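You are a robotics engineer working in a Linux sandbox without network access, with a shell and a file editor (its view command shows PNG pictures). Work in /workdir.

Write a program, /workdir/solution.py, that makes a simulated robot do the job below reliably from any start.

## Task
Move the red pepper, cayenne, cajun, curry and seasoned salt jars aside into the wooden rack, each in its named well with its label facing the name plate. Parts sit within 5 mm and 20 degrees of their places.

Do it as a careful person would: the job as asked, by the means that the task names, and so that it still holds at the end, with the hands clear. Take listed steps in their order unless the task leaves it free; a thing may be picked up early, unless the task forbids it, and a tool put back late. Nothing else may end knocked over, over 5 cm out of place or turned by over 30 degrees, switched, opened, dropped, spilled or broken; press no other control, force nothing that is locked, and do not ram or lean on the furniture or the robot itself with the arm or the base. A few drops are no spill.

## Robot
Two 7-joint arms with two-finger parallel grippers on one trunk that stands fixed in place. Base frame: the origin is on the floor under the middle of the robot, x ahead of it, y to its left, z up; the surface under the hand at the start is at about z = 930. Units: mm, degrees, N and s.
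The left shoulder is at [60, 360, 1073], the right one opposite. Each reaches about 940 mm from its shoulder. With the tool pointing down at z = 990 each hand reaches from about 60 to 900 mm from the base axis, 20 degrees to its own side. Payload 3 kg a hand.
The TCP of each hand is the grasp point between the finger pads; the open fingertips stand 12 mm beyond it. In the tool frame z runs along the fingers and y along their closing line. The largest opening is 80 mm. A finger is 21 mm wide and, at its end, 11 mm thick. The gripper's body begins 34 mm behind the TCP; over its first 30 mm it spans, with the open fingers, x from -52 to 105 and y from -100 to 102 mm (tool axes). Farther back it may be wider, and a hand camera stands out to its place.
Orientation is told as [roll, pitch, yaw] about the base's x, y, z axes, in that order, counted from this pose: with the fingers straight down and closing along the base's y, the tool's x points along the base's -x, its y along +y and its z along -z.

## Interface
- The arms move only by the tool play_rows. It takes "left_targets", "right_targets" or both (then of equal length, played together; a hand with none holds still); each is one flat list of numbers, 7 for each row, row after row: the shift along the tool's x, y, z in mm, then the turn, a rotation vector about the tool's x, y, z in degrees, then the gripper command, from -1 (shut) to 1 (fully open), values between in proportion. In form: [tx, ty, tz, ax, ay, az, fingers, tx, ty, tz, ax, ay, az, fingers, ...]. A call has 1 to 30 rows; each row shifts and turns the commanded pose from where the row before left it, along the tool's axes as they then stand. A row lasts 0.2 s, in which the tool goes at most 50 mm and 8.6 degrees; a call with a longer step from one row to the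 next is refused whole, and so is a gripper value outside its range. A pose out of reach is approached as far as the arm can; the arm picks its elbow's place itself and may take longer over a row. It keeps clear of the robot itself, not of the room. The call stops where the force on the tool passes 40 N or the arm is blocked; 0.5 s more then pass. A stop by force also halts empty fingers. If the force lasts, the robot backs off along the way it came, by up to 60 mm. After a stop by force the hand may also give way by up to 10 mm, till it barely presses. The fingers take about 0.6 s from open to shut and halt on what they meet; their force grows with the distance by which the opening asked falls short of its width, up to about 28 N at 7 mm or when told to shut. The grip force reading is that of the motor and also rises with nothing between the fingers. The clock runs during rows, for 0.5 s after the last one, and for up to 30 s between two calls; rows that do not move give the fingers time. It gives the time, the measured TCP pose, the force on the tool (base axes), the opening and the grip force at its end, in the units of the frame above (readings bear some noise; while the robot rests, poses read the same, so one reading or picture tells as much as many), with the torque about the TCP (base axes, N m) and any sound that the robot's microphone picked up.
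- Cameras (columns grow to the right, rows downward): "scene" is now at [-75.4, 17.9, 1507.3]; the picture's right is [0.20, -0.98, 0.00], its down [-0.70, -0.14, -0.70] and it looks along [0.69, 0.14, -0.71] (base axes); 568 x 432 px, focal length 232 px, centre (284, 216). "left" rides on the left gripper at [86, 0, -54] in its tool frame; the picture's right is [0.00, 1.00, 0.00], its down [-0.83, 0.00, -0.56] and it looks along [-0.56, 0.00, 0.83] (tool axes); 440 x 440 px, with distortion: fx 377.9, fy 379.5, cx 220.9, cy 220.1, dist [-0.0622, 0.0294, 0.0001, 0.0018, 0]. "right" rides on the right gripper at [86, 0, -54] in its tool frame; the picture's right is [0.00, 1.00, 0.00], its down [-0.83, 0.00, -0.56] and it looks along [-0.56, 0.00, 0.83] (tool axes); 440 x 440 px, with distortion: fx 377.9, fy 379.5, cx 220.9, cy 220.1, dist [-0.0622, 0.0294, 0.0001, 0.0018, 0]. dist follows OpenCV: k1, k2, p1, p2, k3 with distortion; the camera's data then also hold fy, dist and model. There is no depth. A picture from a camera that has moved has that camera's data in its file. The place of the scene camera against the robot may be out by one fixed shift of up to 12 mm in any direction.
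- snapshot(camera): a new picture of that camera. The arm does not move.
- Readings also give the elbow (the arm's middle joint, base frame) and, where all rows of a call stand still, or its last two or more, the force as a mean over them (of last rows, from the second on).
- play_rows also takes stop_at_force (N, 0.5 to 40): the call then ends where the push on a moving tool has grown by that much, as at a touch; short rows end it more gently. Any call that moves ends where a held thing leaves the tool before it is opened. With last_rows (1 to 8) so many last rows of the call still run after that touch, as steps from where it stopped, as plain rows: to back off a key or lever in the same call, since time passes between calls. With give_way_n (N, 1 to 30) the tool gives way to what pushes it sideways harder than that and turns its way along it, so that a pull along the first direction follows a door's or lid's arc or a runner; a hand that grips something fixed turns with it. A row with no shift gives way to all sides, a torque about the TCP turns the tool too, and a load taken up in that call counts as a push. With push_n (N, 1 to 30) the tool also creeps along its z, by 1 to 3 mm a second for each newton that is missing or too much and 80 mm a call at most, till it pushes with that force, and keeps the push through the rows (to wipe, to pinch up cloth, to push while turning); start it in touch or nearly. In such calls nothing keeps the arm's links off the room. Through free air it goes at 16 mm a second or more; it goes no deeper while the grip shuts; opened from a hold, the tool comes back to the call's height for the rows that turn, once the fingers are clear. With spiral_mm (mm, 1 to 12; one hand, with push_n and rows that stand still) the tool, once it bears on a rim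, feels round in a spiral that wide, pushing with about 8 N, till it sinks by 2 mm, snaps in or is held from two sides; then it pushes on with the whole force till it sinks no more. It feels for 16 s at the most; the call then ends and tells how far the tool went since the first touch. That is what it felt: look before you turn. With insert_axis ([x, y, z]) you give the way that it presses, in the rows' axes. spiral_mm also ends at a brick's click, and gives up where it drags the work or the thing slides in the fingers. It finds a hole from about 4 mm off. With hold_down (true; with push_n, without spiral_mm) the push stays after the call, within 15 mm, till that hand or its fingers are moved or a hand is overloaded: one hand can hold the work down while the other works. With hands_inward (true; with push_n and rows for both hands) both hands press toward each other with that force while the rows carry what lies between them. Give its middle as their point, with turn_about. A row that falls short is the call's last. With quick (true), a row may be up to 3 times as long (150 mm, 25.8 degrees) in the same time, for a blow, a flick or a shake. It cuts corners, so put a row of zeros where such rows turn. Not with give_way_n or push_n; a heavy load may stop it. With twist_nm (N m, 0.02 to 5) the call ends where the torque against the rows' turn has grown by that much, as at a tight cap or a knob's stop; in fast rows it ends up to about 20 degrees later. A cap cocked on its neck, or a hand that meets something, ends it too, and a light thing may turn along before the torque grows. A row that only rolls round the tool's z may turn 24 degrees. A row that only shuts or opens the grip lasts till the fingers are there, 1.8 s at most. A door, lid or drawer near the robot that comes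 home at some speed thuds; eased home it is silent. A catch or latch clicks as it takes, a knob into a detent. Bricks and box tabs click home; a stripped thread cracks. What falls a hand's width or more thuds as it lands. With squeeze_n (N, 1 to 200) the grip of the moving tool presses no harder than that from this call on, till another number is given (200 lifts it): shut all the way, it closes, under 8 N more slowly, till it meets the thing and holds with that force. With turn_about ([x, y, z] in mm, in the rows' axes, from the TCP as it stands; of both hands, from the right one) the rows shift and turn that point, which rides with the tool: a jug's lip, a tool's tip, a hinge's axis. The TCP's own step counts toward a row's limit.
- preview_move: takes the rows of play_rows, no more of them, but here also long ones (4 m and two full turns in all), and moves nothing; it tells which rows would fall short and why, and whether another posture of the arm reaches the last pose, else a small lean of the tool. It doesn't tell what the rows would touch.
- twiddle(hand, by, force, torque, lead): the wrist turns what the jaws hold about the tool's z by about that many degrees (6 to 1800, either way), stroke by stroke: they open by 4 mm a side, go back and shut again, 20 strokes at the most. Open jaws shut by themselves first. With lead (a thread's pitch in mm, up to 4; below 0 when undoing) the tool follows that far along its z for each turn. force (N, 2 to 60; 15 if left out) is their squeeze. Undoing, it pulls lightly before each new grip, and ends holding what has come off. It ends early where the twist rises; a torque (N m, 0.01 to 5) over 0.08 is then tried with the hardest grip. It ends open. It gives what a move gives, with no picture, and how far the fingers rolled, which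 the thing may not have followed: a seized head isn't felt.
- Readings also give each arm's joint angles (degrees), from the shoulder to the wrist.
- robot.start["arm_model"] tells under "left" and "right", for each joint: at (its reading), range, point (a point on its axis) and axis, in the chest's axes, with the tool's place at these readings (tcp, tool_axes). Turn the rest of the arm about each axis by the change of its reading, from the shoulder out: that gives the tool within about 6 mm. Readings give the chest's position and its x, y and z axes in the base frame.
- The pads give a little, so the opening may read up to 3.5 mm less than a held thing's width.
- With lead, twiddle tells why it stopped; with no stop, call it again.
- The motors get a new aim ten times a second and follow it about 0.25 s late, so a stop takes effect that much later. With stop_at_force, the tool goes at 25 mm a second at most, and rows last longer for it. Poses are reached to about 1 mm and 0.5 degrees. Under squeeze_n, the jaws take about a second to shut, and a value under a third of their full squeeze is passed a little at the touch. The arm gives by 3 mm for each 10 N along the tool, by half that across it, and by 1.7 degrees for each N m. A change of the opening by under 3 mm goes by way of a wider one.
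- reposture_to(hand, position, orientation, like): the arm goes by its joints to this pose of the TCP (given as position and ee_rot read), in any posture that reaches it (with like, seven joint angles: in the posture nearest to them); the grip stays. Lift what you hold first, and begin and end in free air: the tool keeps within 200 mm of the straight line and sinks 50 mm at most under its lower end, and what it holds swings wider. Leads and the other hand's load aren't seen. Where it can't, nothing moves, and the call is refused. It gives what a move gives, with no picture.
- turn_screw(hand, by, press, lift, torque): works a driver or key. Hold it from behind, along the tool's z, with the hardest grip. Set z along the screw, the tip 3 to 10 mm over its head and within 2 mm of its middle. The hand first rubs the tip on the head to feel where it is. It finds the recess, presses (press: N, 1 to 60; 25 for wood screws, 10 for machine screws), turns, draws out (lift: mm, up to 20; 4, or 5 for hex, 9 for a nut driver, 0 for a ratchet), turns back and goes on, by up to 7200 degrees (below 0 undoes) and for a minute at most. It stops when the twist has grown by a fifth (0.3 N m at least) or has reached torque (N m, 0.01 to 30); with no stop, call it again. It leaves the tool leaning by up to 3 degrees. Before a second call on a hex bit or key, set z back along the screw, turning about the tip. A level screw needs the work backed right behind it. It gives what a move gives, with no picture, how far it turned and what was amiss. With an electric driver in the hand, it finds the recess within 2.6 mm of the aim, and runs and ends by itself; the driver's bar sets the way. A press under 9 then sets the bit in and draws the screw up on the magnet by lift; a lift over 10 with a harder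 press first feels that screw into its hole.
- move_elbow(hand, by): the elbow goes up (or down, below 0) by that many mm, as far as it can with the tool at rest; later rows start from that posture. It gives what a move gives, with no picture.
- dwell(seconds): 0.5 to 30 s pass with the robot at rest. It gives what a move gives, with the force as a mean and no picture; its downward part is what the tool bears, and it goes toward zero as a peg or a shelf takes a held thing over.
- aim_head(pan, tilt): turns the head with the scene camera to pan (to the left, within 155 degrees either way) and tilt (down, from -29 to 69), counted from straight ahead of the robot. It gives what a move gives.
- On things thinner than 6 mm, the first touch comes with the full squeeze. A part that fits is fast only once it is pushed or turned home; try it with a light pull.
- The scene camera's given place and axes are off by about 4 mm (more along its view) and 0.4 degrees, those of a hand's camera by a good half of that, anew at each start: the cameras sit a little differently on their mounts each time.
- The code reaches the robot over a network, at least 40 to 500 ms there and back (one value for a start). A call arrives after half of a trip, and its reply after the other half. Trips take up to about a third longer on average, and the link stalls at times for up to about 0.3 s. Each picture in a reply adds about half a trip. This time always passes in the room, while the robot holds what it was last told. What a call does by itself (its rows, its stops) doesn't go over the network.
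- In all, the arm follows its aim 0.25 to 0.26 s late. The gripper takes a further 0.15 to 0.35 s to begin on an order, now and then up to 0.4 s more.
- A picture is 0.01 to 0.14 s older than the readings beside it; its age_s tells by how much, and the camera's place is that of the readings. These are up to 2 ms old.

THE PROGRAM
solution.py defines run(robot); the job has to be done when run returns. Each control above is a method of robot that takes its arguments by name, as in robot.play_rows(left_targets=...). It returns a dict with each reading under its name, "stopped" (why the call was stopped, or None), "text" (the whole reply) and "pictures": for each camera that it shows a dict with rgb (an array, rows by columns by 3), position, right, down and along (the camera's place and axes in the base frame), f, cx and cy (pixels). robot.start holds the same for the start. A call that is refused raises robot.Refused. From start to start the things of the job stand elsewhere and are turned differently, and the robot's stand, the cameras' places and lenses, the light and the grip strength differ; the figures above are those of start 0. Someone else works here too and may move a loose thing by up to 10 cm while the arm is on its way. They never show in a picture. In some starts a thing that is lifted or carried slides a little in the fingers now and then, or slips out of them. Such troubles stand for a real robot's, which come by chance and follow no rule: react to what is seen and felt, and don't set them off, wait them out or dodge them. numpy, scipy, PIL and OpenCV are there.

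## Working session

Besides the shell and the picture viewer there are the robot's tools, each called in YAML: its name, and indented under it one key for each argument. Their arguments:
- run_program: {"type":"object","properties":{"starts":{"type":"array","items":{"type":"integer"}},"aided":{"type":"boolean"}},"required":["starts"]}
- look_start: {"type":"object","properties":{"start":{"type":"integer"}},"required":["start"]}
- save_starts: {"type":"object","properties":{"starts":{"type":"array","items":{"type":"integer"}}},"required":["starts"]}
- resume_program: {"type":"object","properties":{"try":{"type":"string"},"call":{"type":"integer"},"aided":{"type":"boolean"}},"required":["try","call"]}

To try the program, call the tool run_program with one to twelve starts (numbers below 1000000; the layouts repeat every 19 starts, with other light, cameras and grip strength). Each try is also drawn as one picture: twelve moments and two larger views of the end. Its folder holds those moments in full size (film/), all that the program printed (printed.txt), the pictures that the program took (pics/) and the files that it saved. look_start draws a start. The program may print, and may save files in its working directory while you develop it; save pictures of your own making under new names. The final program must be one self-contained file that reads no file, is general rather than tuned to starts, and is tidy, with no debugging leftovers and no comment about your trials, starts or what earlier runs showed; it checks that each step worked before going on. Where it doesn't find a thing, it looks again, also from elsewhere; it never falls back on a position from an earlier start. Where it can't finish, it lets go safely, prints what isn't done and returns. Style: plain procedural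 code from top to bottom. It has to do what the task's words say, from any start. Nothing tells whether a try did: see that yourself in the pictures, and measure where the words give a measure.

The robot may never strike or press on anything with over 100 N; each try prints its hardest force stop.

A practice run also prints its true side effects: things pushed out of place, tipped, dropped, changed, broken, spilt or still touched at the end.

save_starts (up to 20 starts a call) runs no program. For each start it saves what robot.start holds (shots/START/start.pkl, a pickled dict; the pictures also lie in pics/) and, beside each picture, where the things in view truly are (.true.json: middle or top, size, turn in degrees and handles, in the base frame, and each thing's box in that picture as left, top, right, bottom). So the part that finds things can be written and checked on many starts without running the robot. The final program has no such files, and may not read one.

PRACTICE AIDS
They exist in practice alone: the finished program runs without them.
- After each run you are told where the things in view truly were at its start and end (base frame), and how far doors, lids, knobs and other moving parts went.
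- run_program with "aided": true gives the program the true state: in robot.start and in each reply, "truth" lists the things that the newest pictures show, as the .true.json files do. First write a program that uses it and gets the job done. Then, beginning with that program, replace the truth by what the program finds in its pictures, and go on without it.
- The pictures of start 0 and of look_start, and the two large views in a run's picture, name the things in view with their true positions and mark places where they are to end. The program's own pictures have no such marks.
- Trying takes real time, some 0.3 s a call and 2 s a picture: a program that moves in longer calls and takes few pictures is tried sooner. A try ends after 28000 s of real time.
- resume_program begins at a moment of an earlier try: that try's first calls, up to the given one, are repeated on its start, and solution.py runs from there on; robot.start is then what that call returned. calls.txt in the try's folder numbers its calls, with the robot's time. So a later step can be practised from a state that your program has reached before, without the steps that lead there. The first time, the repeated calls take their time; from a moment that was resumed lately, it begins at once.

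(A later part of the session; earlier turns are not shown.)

View /workdir/dev/lefta.png

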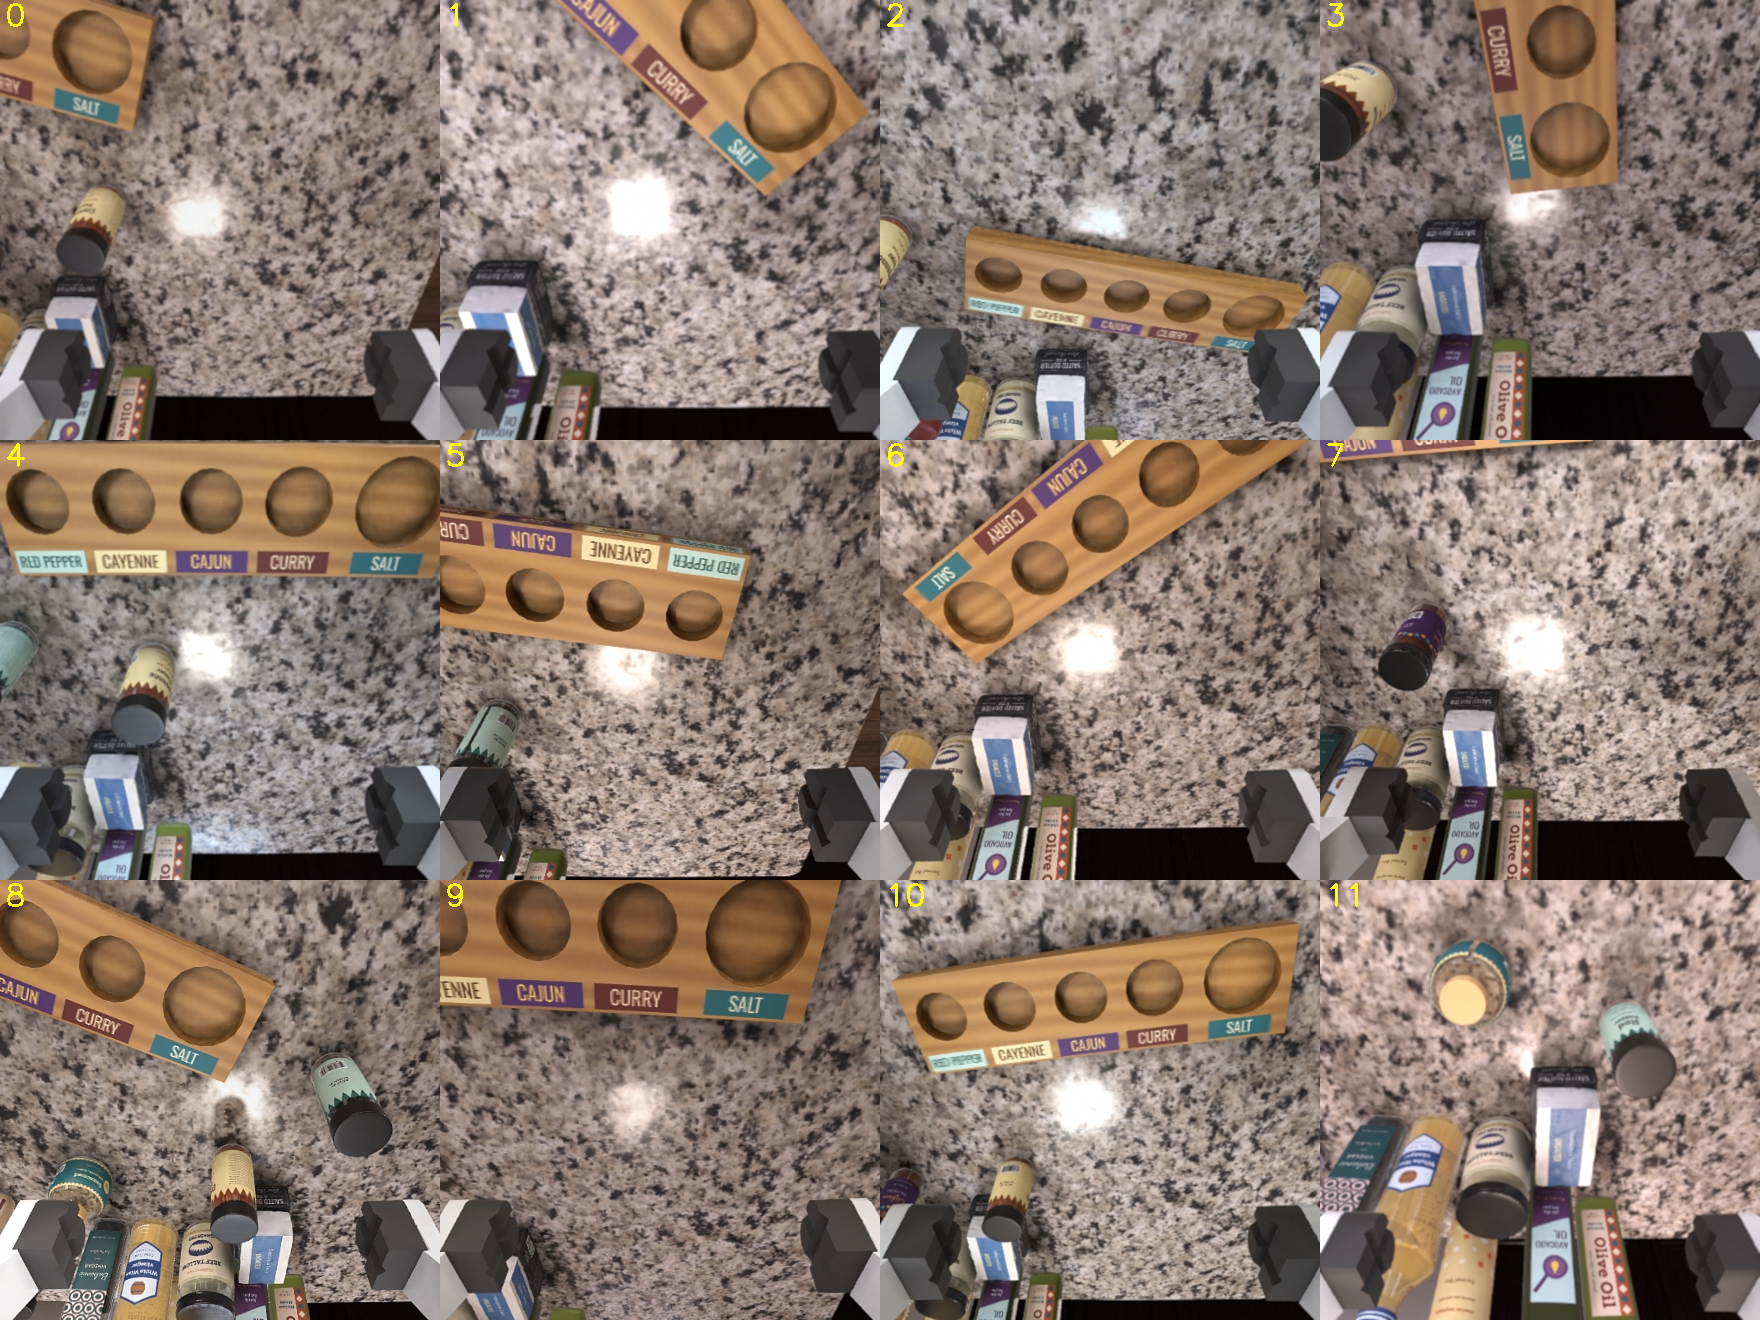

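View /workdir/dev/righta.png

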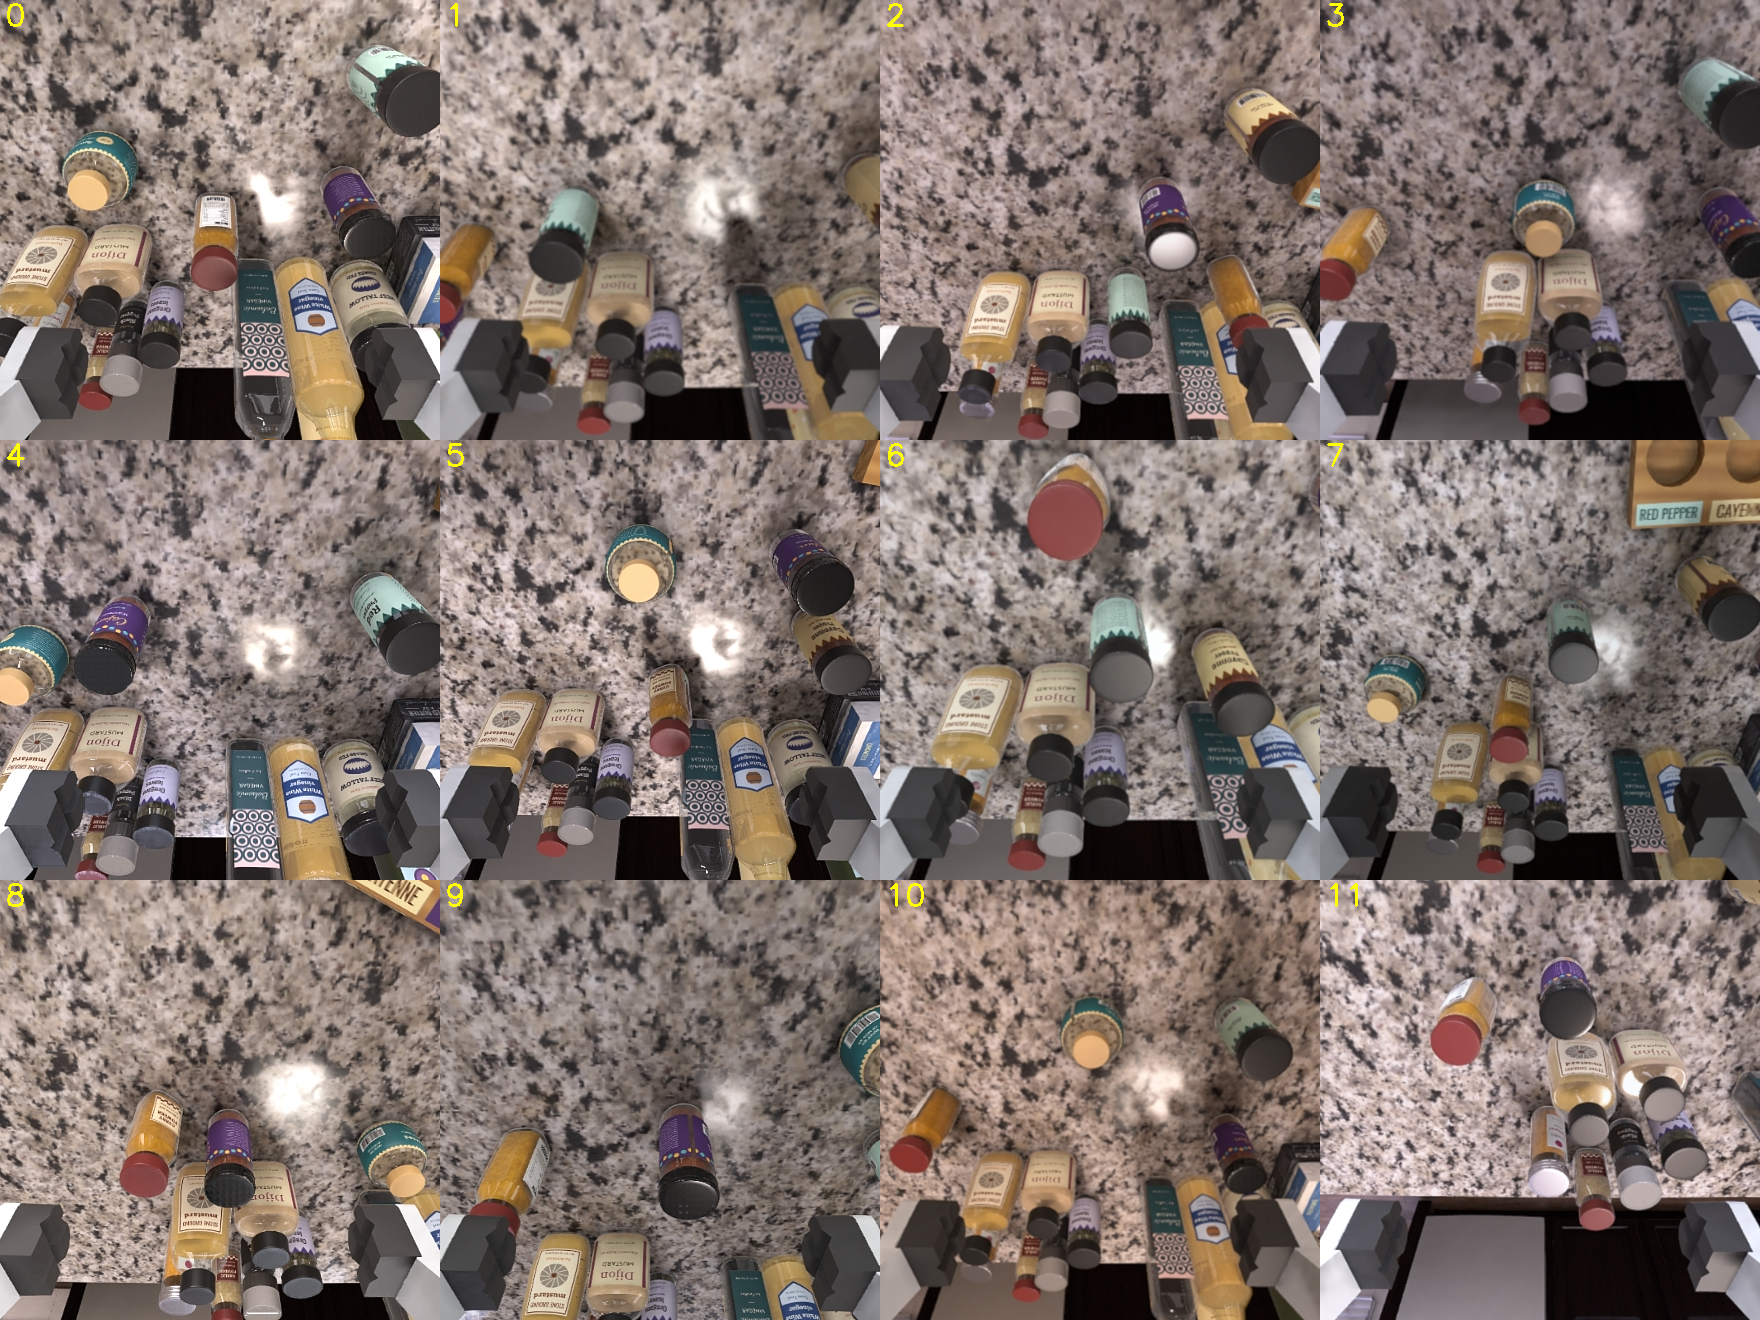

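```bash
cd /workdir; cat > dev/base.py <<'E'
import numpy as np, cv2, pickle, time
from scipy.spatial.transform import Rotation as Rot
DOWN=np.diag([-1.,1,-1])
def pose(r,h):
    return np.array(r[h+'_position'],float), Rot.from_euler('xyz',r[h+'_ee_rot'],degrees=True).as_matrix()@DOWN
def orient(yaw,tilt=0):
    return Rot.from_euler('yz',[-tilt,yaw],degrees=True).as_matrix()@DOWN
def rows_to(p,R,p1,R1,g,step=40,turn=8):
    rv=Rot.from_matrix(R.T@R1).as_rotvec()
    n=int(max(1,np.ceil(np.linalg.norm(p1-p)/step),np.ceil(np.degrees(np.linalg.norm(rv))/turn)))
    rows=[]
    for i in range(n):
        Ri=R@Rot.from_rotvec(rv*i/n).as_matrix()
        rows.append(list(Ri.T@(p1-p)/n)+list(np.degrees(rv)/n)+[g])
    return rows
S={}
def go(robot,h,p1,R1,g=1,**kw):
    p,R=pose(S['r'],h)
    rows=rows_to(p,R,np.array(p1,float),R1,g,step=kw.pop('step',40))
    for i in range(0,len(rows),30):
        S['r']=robot.play_rows(**{h+'_targets':[float(v) for r in rows[i:i+30] for v in r]},**kw)
    return S['r']
def brief(r,h):
    return {k.replace(h+'_',''):v for k,v in r.items() if k.startswith(h) or k in('time','stopped')}
E
cat dev/base.py > solution.py; cat >> solution.py <<'E'
def run(robot):
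    S['r']=robot.start
    T={t['name']:t for t in robot.start['truth']} if isinstance(robot.start['truth'],list) else robot.start['truth']
    print(type(robot.start['truth']), list(T))
    c=np.array(T['seasoned salt jar']['centre'])
    t=time.time()
    r=go(robot,'right',[c[0],c[1],1150],orient(0))
    print(time.time()-t,r['text'],list(r['pictures']),[k for k in r])
    t=time.time()
    r=robot.snapshot(camera='right')
    print(time.time()-t,r['text'],list(r['pictures']),[k for k in r])
    t=time.time()
    r=robot.preview_move(right_targets=[-600,0,0,0,0,0,1])
    print(time.time()-t,r['text'],[k for k in r])
    r=robot.preview_move(right_targets=[-10,0,0,0,0,0,1])
    print(time.time()-t,r['text'],[k for k in r])
    r=robot.preview_move(right_targets=[0,0,0,0,0,170,1,0,0,0,0,0,100,1])
    print(time.time()-t,r['text'],[k for k in r])
    r=robot.preview_move(right_targets=[0,0,0,0,0,-170,1])
    print(time.time()-t,r['text'],[k for k in r])
    r=go(robot,'right',[c[0]-20,c[1],1050],orient(0,20)); print(brief(r,'right'))
    robot.snapshot(camera='right')
    r=go(robot,'right',[c[0],c[1],1040],orient(0)); print(brief(r,'right'))
    r=go(robot,'right',[c[0],c[1],1000],orient(0)); print(brief(r,'right'))
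    r=robot.play_rows(right_targets=[0,0,0,0,0,0,-1]);S['r']=r; print(r['text'])
    r=go(robot,'right',[c[0],c[1],1060],orient(0),-1); print(brief(r,'right'),r['truth'])
    robot.snapshot(camera='right')
    r=robot.dwell(seconds=1); print(r['text'])
    r=go(robot,'right',[c[0],c[1],1060],orient(90),-1); print(brief(r,'right'))
    robot.snapshot(camera='right')
    robot.snapshot(camera='scene')
    r=go(robot,'right',[c[0],c[1],990],orient(90),-1,stop_at_force=4); print(r['text'])
    r=robot.play_rows(right_targets=[0,0,0,0,0,0,1]);S['r']=r; print(brief(r,'right'))
    r=go(robot,'right',[c[0],c[1],1150],orient(90),1); print(brief(r,'right'))
    t=time.time()
    r=robot.reposture_to(hand='right',position=[550,0,1200],orientation=[0,0,0]); S['r']=r
    print(time.time()-t,r['text'],list(r['pictures']))
E
```

```text
(no output)
```

run_program:
  starts: [2]
  aided: true

```text
start 2: the program ran to its end; ended at 29 s after 21 calls; force stops 0; side effects: none; picture: runs/003_start2/film.png
truly, at the start (base frame, mm): wooden spice rack middle [681.0, 399.0, 943.0], turned 77.0 degrees; red pepper jar middle [824.0, 19.0, 982.0], turned 7.0 degrees; cayenne pepper jar middle [597.0, 131.0, 982.0], turned 177.0 degrees; cajun seasoning jar middle [693.0, 51.0, 980.0], turned -162.0 degrees; curry powder jar middle [805.0, 148.0, 985.0], turned 26.0 degrees; seasoned salt jar middle [453.0, 59.0, 965.0], turned 131.0 degrees; cajun seasoning jar lid middle [693.0, 51.0, 1027.0], turned -162.0 degrees; cayenne pepper jar lid middle [597.0, 131.0, 1029.0], turned 177.0 degrees; seasoned salt jar cap middle [453.0, 59.0, 998.0], turned 131.0 degrees; stone ground mustard bottle cap middle [826.0, -140.0, 1086.0], turned -92.0 degrees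; dijon mustard bottle cap middle [828.0, -66.0, 1045.0], turned -89.0 degrees; red pepper jar lid middle [824.0, 19.0, 1029.0], turned 7.0 degrees; curry powder jar lid middle [805.0, 148.0, 1036.0], turned 26.0 degrees; white wine vinegar bottle cap middle [891.0, 159.0, 1188.0], turned -85.0 degrees; dijon mustard bottle middle [828.0, -66.0, 991.0], turned -89.0 degrees; stone ground mustard bottle middle [826.0, -140.0, 1011.0], turned -92.0 degrees
truly, at the end (base frame, mm): wooden spice rack middle [681.0, 399.0, 943.0], turned 77.0 degrees; red pepper jar middle [824.0, 19.0, 982.0], turned 7.0 degrees; cayenne pepper jar middle [597.0, 131.0, 982.0], turned 177.0 degrees; cajun seasoning jar middle [693.0, 51.0, 980.0], turned -162.0 degrees; curry powder jar middle [805.0, 148.0, 985.0], turned 26.0 degrees; seasoned salt jar middle [452.0, 58.0, 965.0], turned -139.0 degrees; cayenne pepper jar lid middle [597.0, 131.0, 1029.0], turned 177.0 degrees; cajun seasoning jar lid middle [693.0, 51.0, 1027.0], turned -162.0 degrees; seasoned salt jar cap middle [452.0, 58.0, 998.0], turned -139.0 degrees; red pepper jar lid middle [824.0, 19.0, 1029.0], turned 7.0 degrees; dijon mustard bottle cap middle [828.0, -66.0, 1045.0], turned -89.0 degrees; stone ground mustard bottle cap middle [826.0, -140.0, 1086.0], turned -92.0 degrees; curry powder jar lid middle [805.0, 148.0, 1036.0], turned 26.0 degrees; dijon mustard bottle middle [828.0, -66.0, 991.0], turned -89.0 degrees; stone ground mustard bottle middle [826.0, -140.0, 1011.0], turned -92.0 degrees; white wine vinegar bottle cap middle [891.0, 159.0, 1188.0], turned -85.0 degrees
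 61.9, -41.6], 'elbow': [141.9, -283.2, 1381.8], "right joints allow a turn about the tool's z of": [160.0, -160.0]}
time: 22.3
left_position: [444.0, 363.7, 1204.6]
left_ee_rot: [0.0, 0.0, 0.0]
left_wrist_force: [0.1, 0.2, -0.1]
left_moment: [-0.03, -0.03, 0.0]
left_opening: 79.7
left_grip_force: 0.1
left_joint angles: [3.7, -31.8, -3.3, 130.0, -1.7, 81.8, 1.2]
left_elbow: [-38.6, 370.1, 1383.3]
right_position: [452.1, 57.3, 1000.1]
right_ee_rot: [0.1, 0.2, 90.3]
right_wrist_force: [-0.5, -0.2, 0.6]
right_moment: [0.01, -0.04, 0.03]
right_opening: 36.6
right_grip_force: 38.6
right_joint angles: [30.9, 9.0, 16.4, 118.4, -3.2, 53.2, -41.2]
right_elbow: [159.0, -271.2, 1373.4]
right joints allow a turn about the tool's z of: [160.0, -170.0]
chest position: [-0.1, 0.1, 1072.9]
chest axes: [[1.0, 0.0, 0.0], [0.0, 1.0, 0.0], [0.0, 0.0, 1.0]]
head pan, tilt: [18.8, 40.6]
stopped in row 2 (right hand): the force on the tool changed by as much as was asked; the commanded pose now lies on the row's line, as far along as the tool got
{'stopped': None, 'time': 24.5, 'position': [452.6, 57.6, 998.9], 'ee_rot': [0.1, -0.2, 90.2], 'wrist_force': [0.3, 1.2, -0.1], 'mean force': [-0.2, -0.31, 0.8], 'moment': [0.04, 0.03, 0.02], 'opening': 79.5, 'grip_force': 0.0, 'joint angles': [30.8, 9.0, 16.4, 118.6, -3.0, 52.6, -41.4], 'elbow': [160.2, -275.5, 1372.0], "right joints allow a turn about the tool's z of": [160.0, -170.0]}
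{'stopped': None, 'time': 26.3, 'position': [453.9, 57.6, 1149.6], 'ee_rot': [0.0, -0.2, 90.2], 'wrist_force': [0.2, -0.7, -0.3], 'moment': [0.03, 0.0, 0.01], 'opening': 79.5, 'grip_force': 0.1, 'joint angles': [30.0, 2.2, 16.9, 104.4, -0.5, 73.4, -43.1], 'elbow': [123.9, -294.2, 1385.6], "right joints allow a turn about the tool's z of": [160.0, -160.0]}
0.9959847927093506 time: 29.2
left_position: [444.1, 363.7, 1204.6]
left_ee_rot: [0.0, 0.0, 0.0]
left_wrist_force: [0.4, -0.4, -0.4]
left_moment: [-0.02, 0.0, -0.03]
left_opening: 79.7
left_grip_force: 0.0
left_joint angles: [3.7, -31.8, -3.3, 130.0, -1.7, 81.8, 1.2]
left_elbow: [-38.6, 370.1, 1383.3]
right_position: [549.8, 0.3, 1200.1]
right_ee_rot: [0.1, 0.1, 0.0]
right_wrist_force: [0.1, -0.1, -1.1]
right_moment: [0.02, 0.04, 0.0]
right_opening: 79.5
right_grip_force: 0.0
right_joint angles: [42.8, 8.6, -7.1, 88.6, 1.2, 82.8, 35.5]
right_elbow: [160.4, -276.9, 1374.6]
chest position: [-0.1, 0.1, 1072.9]
chest axes: [[1.0, 0.0, 0.0], [0.0, 1.0, 0.0], [0.0, 0.0, 1.0]]
head pan, tilt: [18.8, 40.6] []
```

```bash
cd /workdir; ls runs/003_start2 runs/003_start2/pics; cat runs/003_start2/calls.txt | cut -c1-200; grep -v -E "^(left_|chest|head)" runs/003_start2/printed.txt | cut -c1-900 | head -90
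```

```text
runs/003_start2:
calls.txt
film
film.png
pics
printed.txt
solution.py

runs/003_start2/pics:
000_left.json
000_left.png
000_right.json
000_right.png
000_scene.json
000_scene.png
002_right.json
002_right.png
009_right.json
009_right.png
015_right.json
015_right.png
019_right.json
019_right.png
020_scene.json
020_scene.png
1 1.8 s play_rows
2 2.1 s snapshot
3 2.7 s preview_move
4 3.2 s preview_move
5 3.5 s preview_move
6 3.9 s preview_move
7 5.4 s play_rows
8 5.8 s snapshot
9 7.5 s play_rows
10 8.8 s play_rows
11 10.4 s play_rows
12 11.7 s play_rows
13 12.1 s snapshot
14 14.1 s dwell
15 17.4 s play_rows
16 17.8 s snapshot
17 18.4 s snapshot
18 22.3 s play_rows
19 24.5 s play_rows
20 26.3 s play_rows
21 29.2 s reposture_to
<class 'list'> ['wooden spice rack', 'red pepper jar', 'cayenne pepper jar', 'cajun seasoning jar', 'curry powder jar', 'seasoned salt jar', 'cajun seasoning jar lid', 'cayenne pepper jar lid', 'seasoned salt jar cap', 'stone ground mustard bottle cap', 'dijon mustard bottle cap', 'red pepper jar lid', 'curry powder jar lid', 'white wine vinegar bottle cap', 'dijon mustard bottle', 'stone ground mustard bottle']
0.6783170700073242 time: 1.8
right_position: [452.1, 59.5, 1147.4]
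right_ee_rot: [0.0, -0.1, -0.1]
right_wrist_force: [0.0, 0.1, 1.1]
right_moment: [0.03, 0.02, -0.02]
right_opening: 79.9
right_grip_force: 0.0
right_joint angles: [36.5, 2.2, 10.7, 104.5, -0.6, 73.2, 47.4]
right_elbow: [126.7, -294.8, 1387.2]
right joints allow a turn about the tool's z of: [70.0, -250.0]
0.8171930313110352 taken ['right'] ['stopped', 'text', 'taken', 'truth', 'pictures']
0.4349658489227295 right hand would fall short: row 1 (row 1: the arm is stretched; short by 371.0 mm and 0.0 degrees; no clear posture reaches the last pose from here) ['stopped', 'text', 'right hand would fall short', 'truth', 'pictures']
0.626786470413208 every row is in reach ['stopped', 'text', 'every row is in reach', 'truth', 'pictures']
1.0302488803863525 right hand would fall short: row 1, 2 (row 1: joint 2, 7 at its end (1 is at the shoulder); short by 1.0 mm and 53.0 degrees; another posture of the arm reaches the last pose) ['stopped', 'text', 'right hand would fall short', 'truth', 'pictures']
1.212252140045166 every row is in reach ['stopped', 'text', 'every row is in reach', 'truth', 'pictures']
{'stopped': None, 'time': 5.4, 'position': [434.2, 57.4, 1051.8], 'ee_rot': [0.1, -20.0, 0.0], 'wrist_force': [-0.2, 0.1, 0.8], 'moment': [0.02, 0.0, 0.0], 'opening': 79.9, 'grip_force': 0.0, 'joint angles': [37.7, -2.0, 13.4, 127.8, -22.0, 43.4, 65.9], 'elbow': [102.7, -302.0, 1389.5], "right joints allow a turn about the tool's z of": [50.0, -270.0]}
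{'stopped': None, 'time': 7.5, 'position': [452.1, 61.1, 1040.1], 'ee_rot': [0.0, 0.3, 0.4], 'wrist_force': [-0.5, 0.5, 1.1], 'moment': [-0.04, 0.0, 0.01], 'opening': 79.9, 'grip_force': 0.0, 'joint angles': [35.3, 6.6, 12.0, 115.0, -1.4, 58.8, 47.6], 'elbow': [147.1, -274.8, 1379.3], "right joints allow a turn about the tool's z of": [70.0, -260.0]}
{'stopped': None, 'time': 8.8, 'position': [452.5, 57.6, 999.8], 'ee_rot': [0.0, -0.1, -0.2], 'wrist_force': [0.7, -0.3, 0.5], 'moment': [-0.03, 0.01, -0.04], 'opening': 79.9, 'grip_force': 0.0, 'joint angles': [35.2, 8.8, 11.9, 118.5, -2.4, 52.8, 48.6], 'elbow': [155.4, -271.3, 1373.2], "right joints allow a turn about the tool's z of": [70.0, -260.0]}
time: 10.4
right_position: [452.5, 57.8, 1000.2]
right_ee_rot: [0.0, -0.2, -0.2]
right_wrist_force: [0.0, 0.3, -0.4]
right_mean force: [-0.15, 0.16, 0.26]
right_moment: [-0.05, 0.0, -0.02]
right_opening: 36.6
right_grip_force: 37.7
right_joint angles: [35.3, 8.8, 11.9, 118.5, -2.5, 52.8, 48.7]
right_elbow: [155.4, -271.3, 1373.2]
right joints allow a turn about the tool's z of: [70.0, -260.0]
{'stopped': None, 'time': 11.7, 'position': [455.1, 57.4, 1057.9], 'ee_rot': [0.0, -0.1, -0.2], 'wrist_force': [-0.2, 0.5, -1.8], 'moment': [-0.01, 0.0, 0.02], 'opening': 36.6, 'grip_force': 38.1, 'joint angles': [34.8, 5.3, 12.1, 114.0, -1.4, 60.7, 47.7], 'elbow': [139.8, -285.5, 1378.8], "right joints allow a turn about the tool's z of": [70.0, -250.0]} [{'name': 'wooden spice rack', 'centre': [681.0, 399.0, 943.0], 'size': [384.0, 106.0, 26.0], 'yaw': 77.0, 'tilt': 0, 'foot_top_z': [930.0, 956.0]}, {'name': 'red pepper jar', 'centre': [824.0, 19.0, 982.0], 'size': [48.0, 48.0, 103.0], 'yaw': 7.0, 'tilt': 0, 'foot_top_z': [930.0, 1033.0]}, {'name': 'cayenne pepper jar', 'centre': [597.0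, 131.0, 982.0], 'size': [48.0, 48.0, 103.0], 'yaw': 177.0, 'tilt': 0, 'foot_top_z': [930.0, 1033.0]}, {'name': 'cajun seasoning jar', 'centre': [693.0, 51.0, 980.0], 'size': [47.0, 47.0, 101.0], 'yaw': 
time: 14.1
right_position: [455.1, 57.4, 1058.4]
right_ee_rot: [0.0, -0.1, -0.2]
right_wrist_force: [-0.9, -0.5, -2.2]
right_mean force: [-0.18, 0.16, -2.0]
right_moment: [0.01, 0.01, 0.02]
right_opening: 36.6
right_grip_force: 38.2
right_joint angles: [34.8, 5.3, 12.1, 113.9, -1.4, 60.8, 47.7]
right_elbow: [139.8, -285.5, 1378.8]
{'stopped': None, 'time': 17.4, 'position': [451.8, 61.2, 1063.5], 'ee_rot': [0.1, 0.2, 89.9], 'wrist_force': [-0.1, -0.2, -1.6], 'moment': [0.03, -0.02, 0.02], 'opening': 36.6, 'grip_force': 37.8, 'joint angles': [31.1, 5.5, 16.5, 113.1, -1.8, 61.9, -41.6], 'elbow': [141.9, -283.2, 1381.8], "right joints allow a turn about the tool's z of": [160.0, -160.0]}
time: 22.3
right_position: [452.1, 57.3, 1000.1]
right_ee_rot: [0.1, 0.2, 90.3]
right_wrist_force: [-0.5, -0.2, 0.6]
right_moment: [0.01, -0.04, 0.03]
right_opening: 36.6
right_grip_force: 38.6
right_joint angles: [30.9, 9.0, 16.4, 118.4, -3.2, 53.2, -41.2]
right_elbow: [159.0, -271.2, 1373.4]
right joints allow a turn about the tool's z of: [160.0, -170.0]
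stopped in row 2 (right hand): the force on the tool changed by as much as was asked; the commanded pose now lies on the row's line, as far along as the tool got
{'stopped': None, 'time': 24.5, 'position': [452.6, 57.6, 998.9], 'ee_rot': [0.1, -0.2, 90.2], 'wrist_force': [0.3, 1.2, -0.1], 'mean force': [-0.2, -0.31, 0.8], 'moment': [0.04, 0.03, 0.02], 'opening': 79.5, 'grip_force': 0.0, 'joint angles': [30.8, 9.0, 16.4, 118.6, -3.0, 52.6, -41.4], 'elbow': [160.2, -275.5, 1372.0], "right joints allow a turn about the tool's z of": [160.0, -170.0]}
{'stopped': None, 'time': 26.3, 'position': [453.9, 57.6, 1149.6], 'ee_rot': [0.0, -0.2, 90.2], 'wrist_force': [0.2, -0.7, -0.3], 'moment': [0.03, 0.0, 0.01], 'opening': 79.5, 'grip_force': 0.1, 'joint angles': [30.0, 2.2, 16.9, 104.4, -0.5, 73.4, -43.1], 'elbow': [123.9, -294.2, 1385.6], "right joints allow a turn about the tool's z of": [160.0, -160.0]}
0.9959847927093506 time: 29.2
right_position: [549.8, 0.3, 1200.1]
right_ee_rot: [0.1, 0.1, 0.0]
right_wrist_force: [0.1, -0.1, -1.1]
right_moment: [0.02, 0.04, 0.0]
right_opening: 79.5
right_grip_force: 0.0
right_joint angles: [42.8, 8.6, -7.1, 88.6, 1.2, 82.8, 35.5]
right_elbow: [160.4, -276.9, 1374.6]
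```

View /workdir/runs/003_start2/film.png

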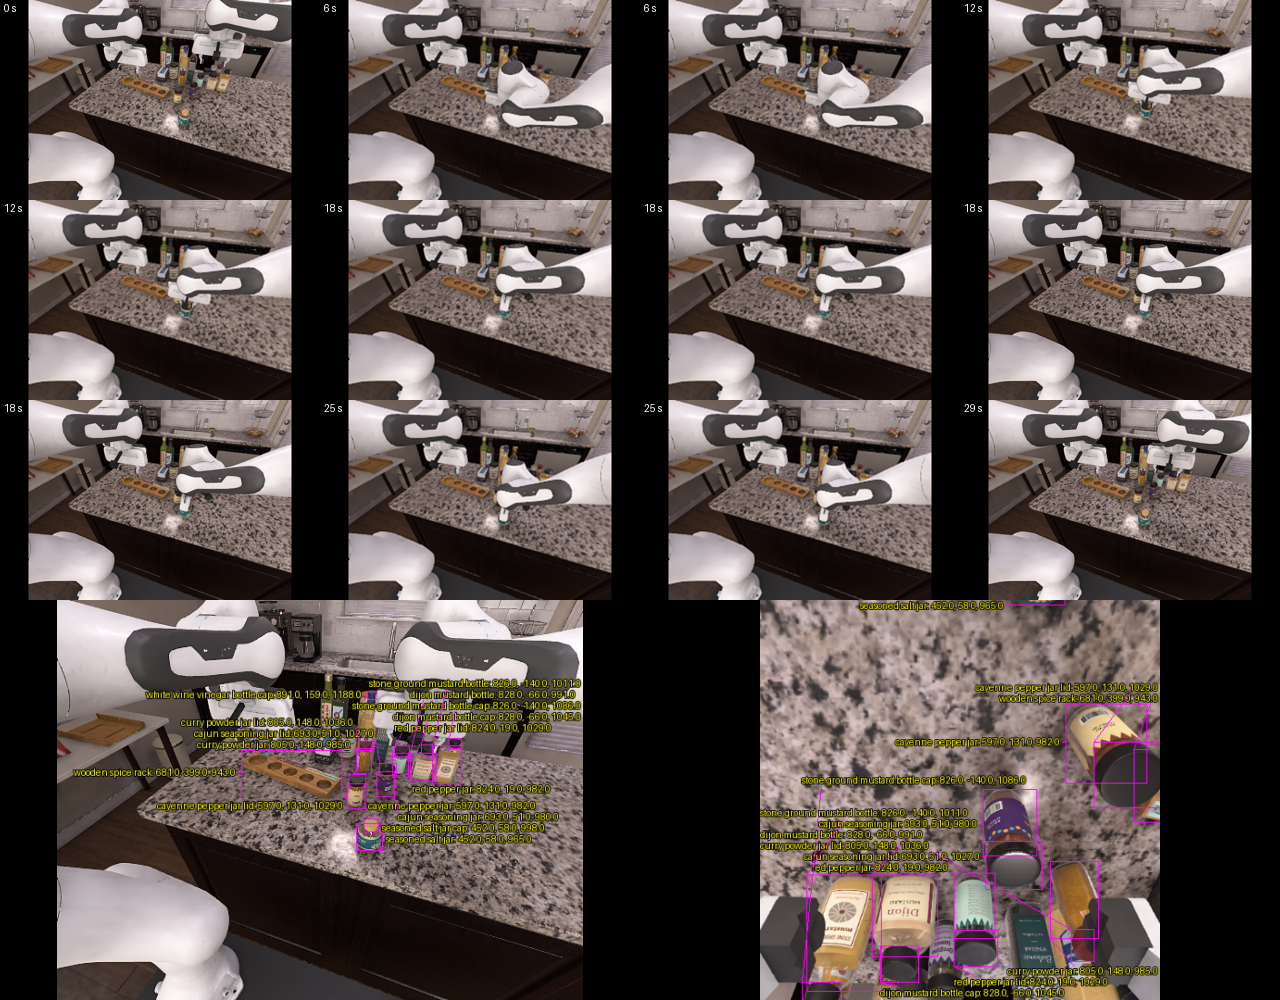

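```bash
cd /workdir; python3 -c "
import cv2,numpy as np
a=[cv2.imread(f'runs/003_start2/pics/{n}_right.png') for n in ('002','009','015','019')]
cv2.imwrite('dev/t.png',np.hstack(a))"
```

```text
(no output)
```

View /workdir/dev/t.png

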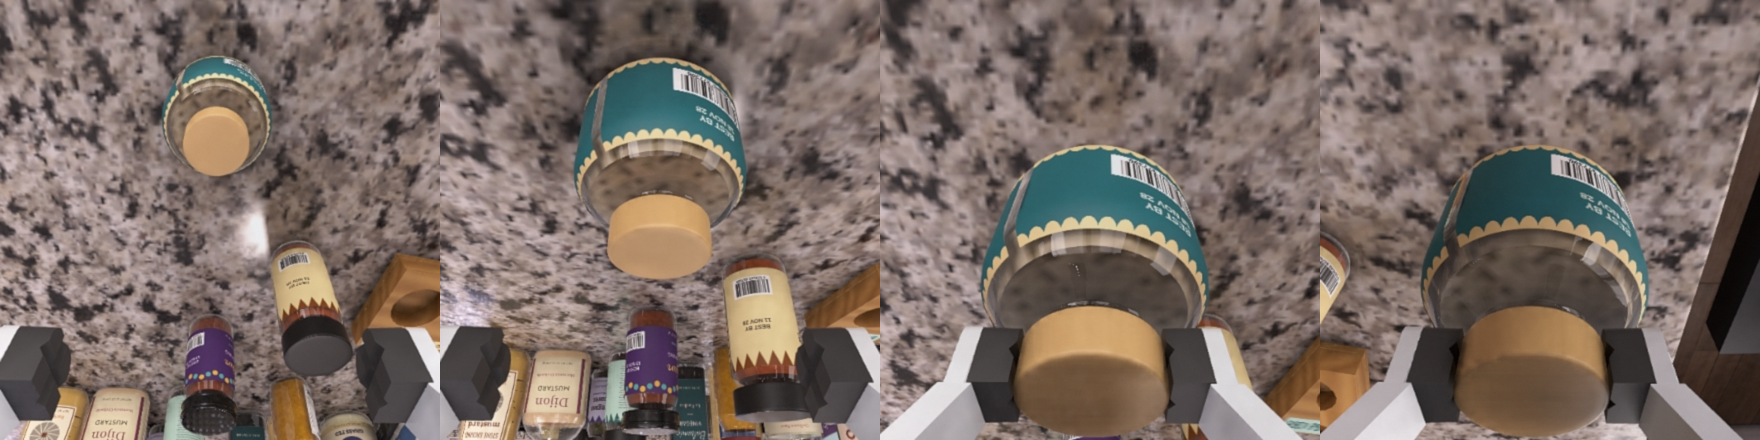

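```bash
cd /workdir; cat > dev/base.py <<'E'
import numpy as np, cv2, pickle, time
from scipy.spatial.transform import Rotation as Rot
DOWN=np.diag([-1.,1,-1])
def pose(r,h):
    return np.array(r[h+'_position'],float), Rot.from_euler('xyz',r[h+'_ee_rot'],degrees=True).as_matrix()@DOWN
def orient(yaw,tilt=0):
    return Rot.from_euler('yz',[-tilt,yaw],degrees=True).as_matrix()@DOWN
def rows_to(p,R,p1,R1,g,step=40,turn=8):
    rv=Rot.from_matrix(R.T@R1).as_rotvec()
    n=int(max(1,np.ceil(np.linalg.norm(p1-p)/step),np.ceil(np.degrees(np.linalg.norm(rv))/turn)))
    rows=[]
    for i in range(n):
        Ri=R@Rot.from_rotvec(rv*i/n).as_matrix()
        rows.append(list(Ri.T@(p1-p)/n)+list(np.degrees(rv)/n)+[g])
    return rows
S={'cmd':{},'last':{},'shots':[]}
def init(robot):
    for h in('left','right'):
        S['cmd'][h]=pose(robot.start,h); S['last'][h]=robot.start
def go(robot,h,p1,R1,g=1,**kw):
    p,R=S['cmd'][h]; p1=np.array(p1,float)
    rows=rows_to(p,R,p1,R1,g,step=kw.pop('step',40))
    for i in range(0,len(rows),30):
        r=robot.play_rows(**{h+'_targets':[float(v) for r in rows[i:i+30] for v in r]},**kw)
        if r['stopped']: break
    S['last'][h]=r
    pm,Rm=pose(r,h)
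    e=np.linalg.norm(pm-p1); a=np.degrees(Rot.from_matrix(Rm.T@R1).magnitude())
    S['cmd'][h]=(p1,R1)
    if r['stopped'] or e>6 or a>3:
        S['cmd'][h]=(pm,Rm); print('OFF',h,p1,e,a,r['text'].split('\n')[-1])
    S.setdefault('log',[]).append((h,p1,R1,pm,Rm,r[h+'_joint angles']))
    return r
def snap(robot,h,tag):
    r=robot.snapshot(camera=h)
    S['shots'].append(dict(tag=tag,hand=h,pic=r['pictures'][h],truth=r.get('truth'),tool={k:pose(S['last'][k],k) for k in('left','right')},opening={k:S['last'][k][k+'_opening'] for k in('left','right')}))
def dump(robot):
    pickle.dump(dict(shots=S['shots'],log=S['log'],start=robot.start),open('data.pkl','wb'))
def brief(r,h):
    return {k.replace(h+'_',''):v for k,v in r.items() if k.startswith(h) or k in('time','stopped')}
E
cat dev/base.py > solution.py; cat >> solution.py <<'E'
def run(robot):
    init(robot)
    T={t['name']:t for t in robot.start['truth']}
    names=['cajun seasoning jar','curry powder jar','seasoned salt jar'] if T['seasoned salt jar']['centre'][0]<400 else ['red pepper jar','cayenne pepper jar']
    go(robot,'left',[400,450,1300],orient(0))
    go(robot,'left',[400,450,1300],orient(-90,20))
    for k,n in enumerate(names):
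        c=np.array(T[n]['centre']); top={'c':1035,'r':1037,'s':1004}[n[0]]+(8 if 'curry' in n else 0)
        zg=top-(6 if 'salt' in n else 12)
        go(robot,'right',[c[0],c[1],1200],orient(0))
        go(robot,'right',[c[0],c[1],1090],orient(0)); snap(robot,'right',(n,'above'))
        go(robot,'right',[c[0],c[1],zg],orient(0),step=15)
        r=go(robot,'right',[c[0],c[1],zg],orient(0),-1); print(n,brief(r,'right'))
        snap(robot,'right',(n,'grasped'))
        r=go(robot,'right',[c[0],c[1],1180],orient(0),-1); print(n,brief(r,'right'))
        snap(robot,'right',(n,'held'))
        go(robot,'right',[450,-150,1200],orient(-80),-1)
        go(robot,'left',[450,0,1200],orient(-90,56))
        for y in range(-80,250,30):
            go(robot,'right',[450,-150,1200],orient(y),-1)
            snap(robot,'left',(n,'side',y))
        snap(robot,'right',(n,'held'))
        go(robot,'left',[400,450,1300],orient(-90,20))
        go(robot,'right',[450,-150,1200],orient(120),-1)
        go(robot,'right',[c[0],c[1],1180],orient(0),-1)
        go(robot,'right',[c[0],c[1],zg+10],orient(0),-1)
        go(robot,'right',[c[0],c[1],zg-5],orient(0),-1,stop_at_force=4)
        p,R=S['cmd']['right']
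        go(robot,'right',p,R,1)
        go(robot,'right',[c[0],c[1],1200],orient(0))
    if len(names)==2:
        go(robot,'right',[450,-250,1130],orient(0))
        go(robot,'left',[450,120,1290],orient(-90,56))
        for y in (0,45,90,135,180):
            go(robot,'right',[450,-250,1130],orient(y)); snap(robot,'left',('hand',y))
    dump(robot)
E
```

```text
(no output)
```

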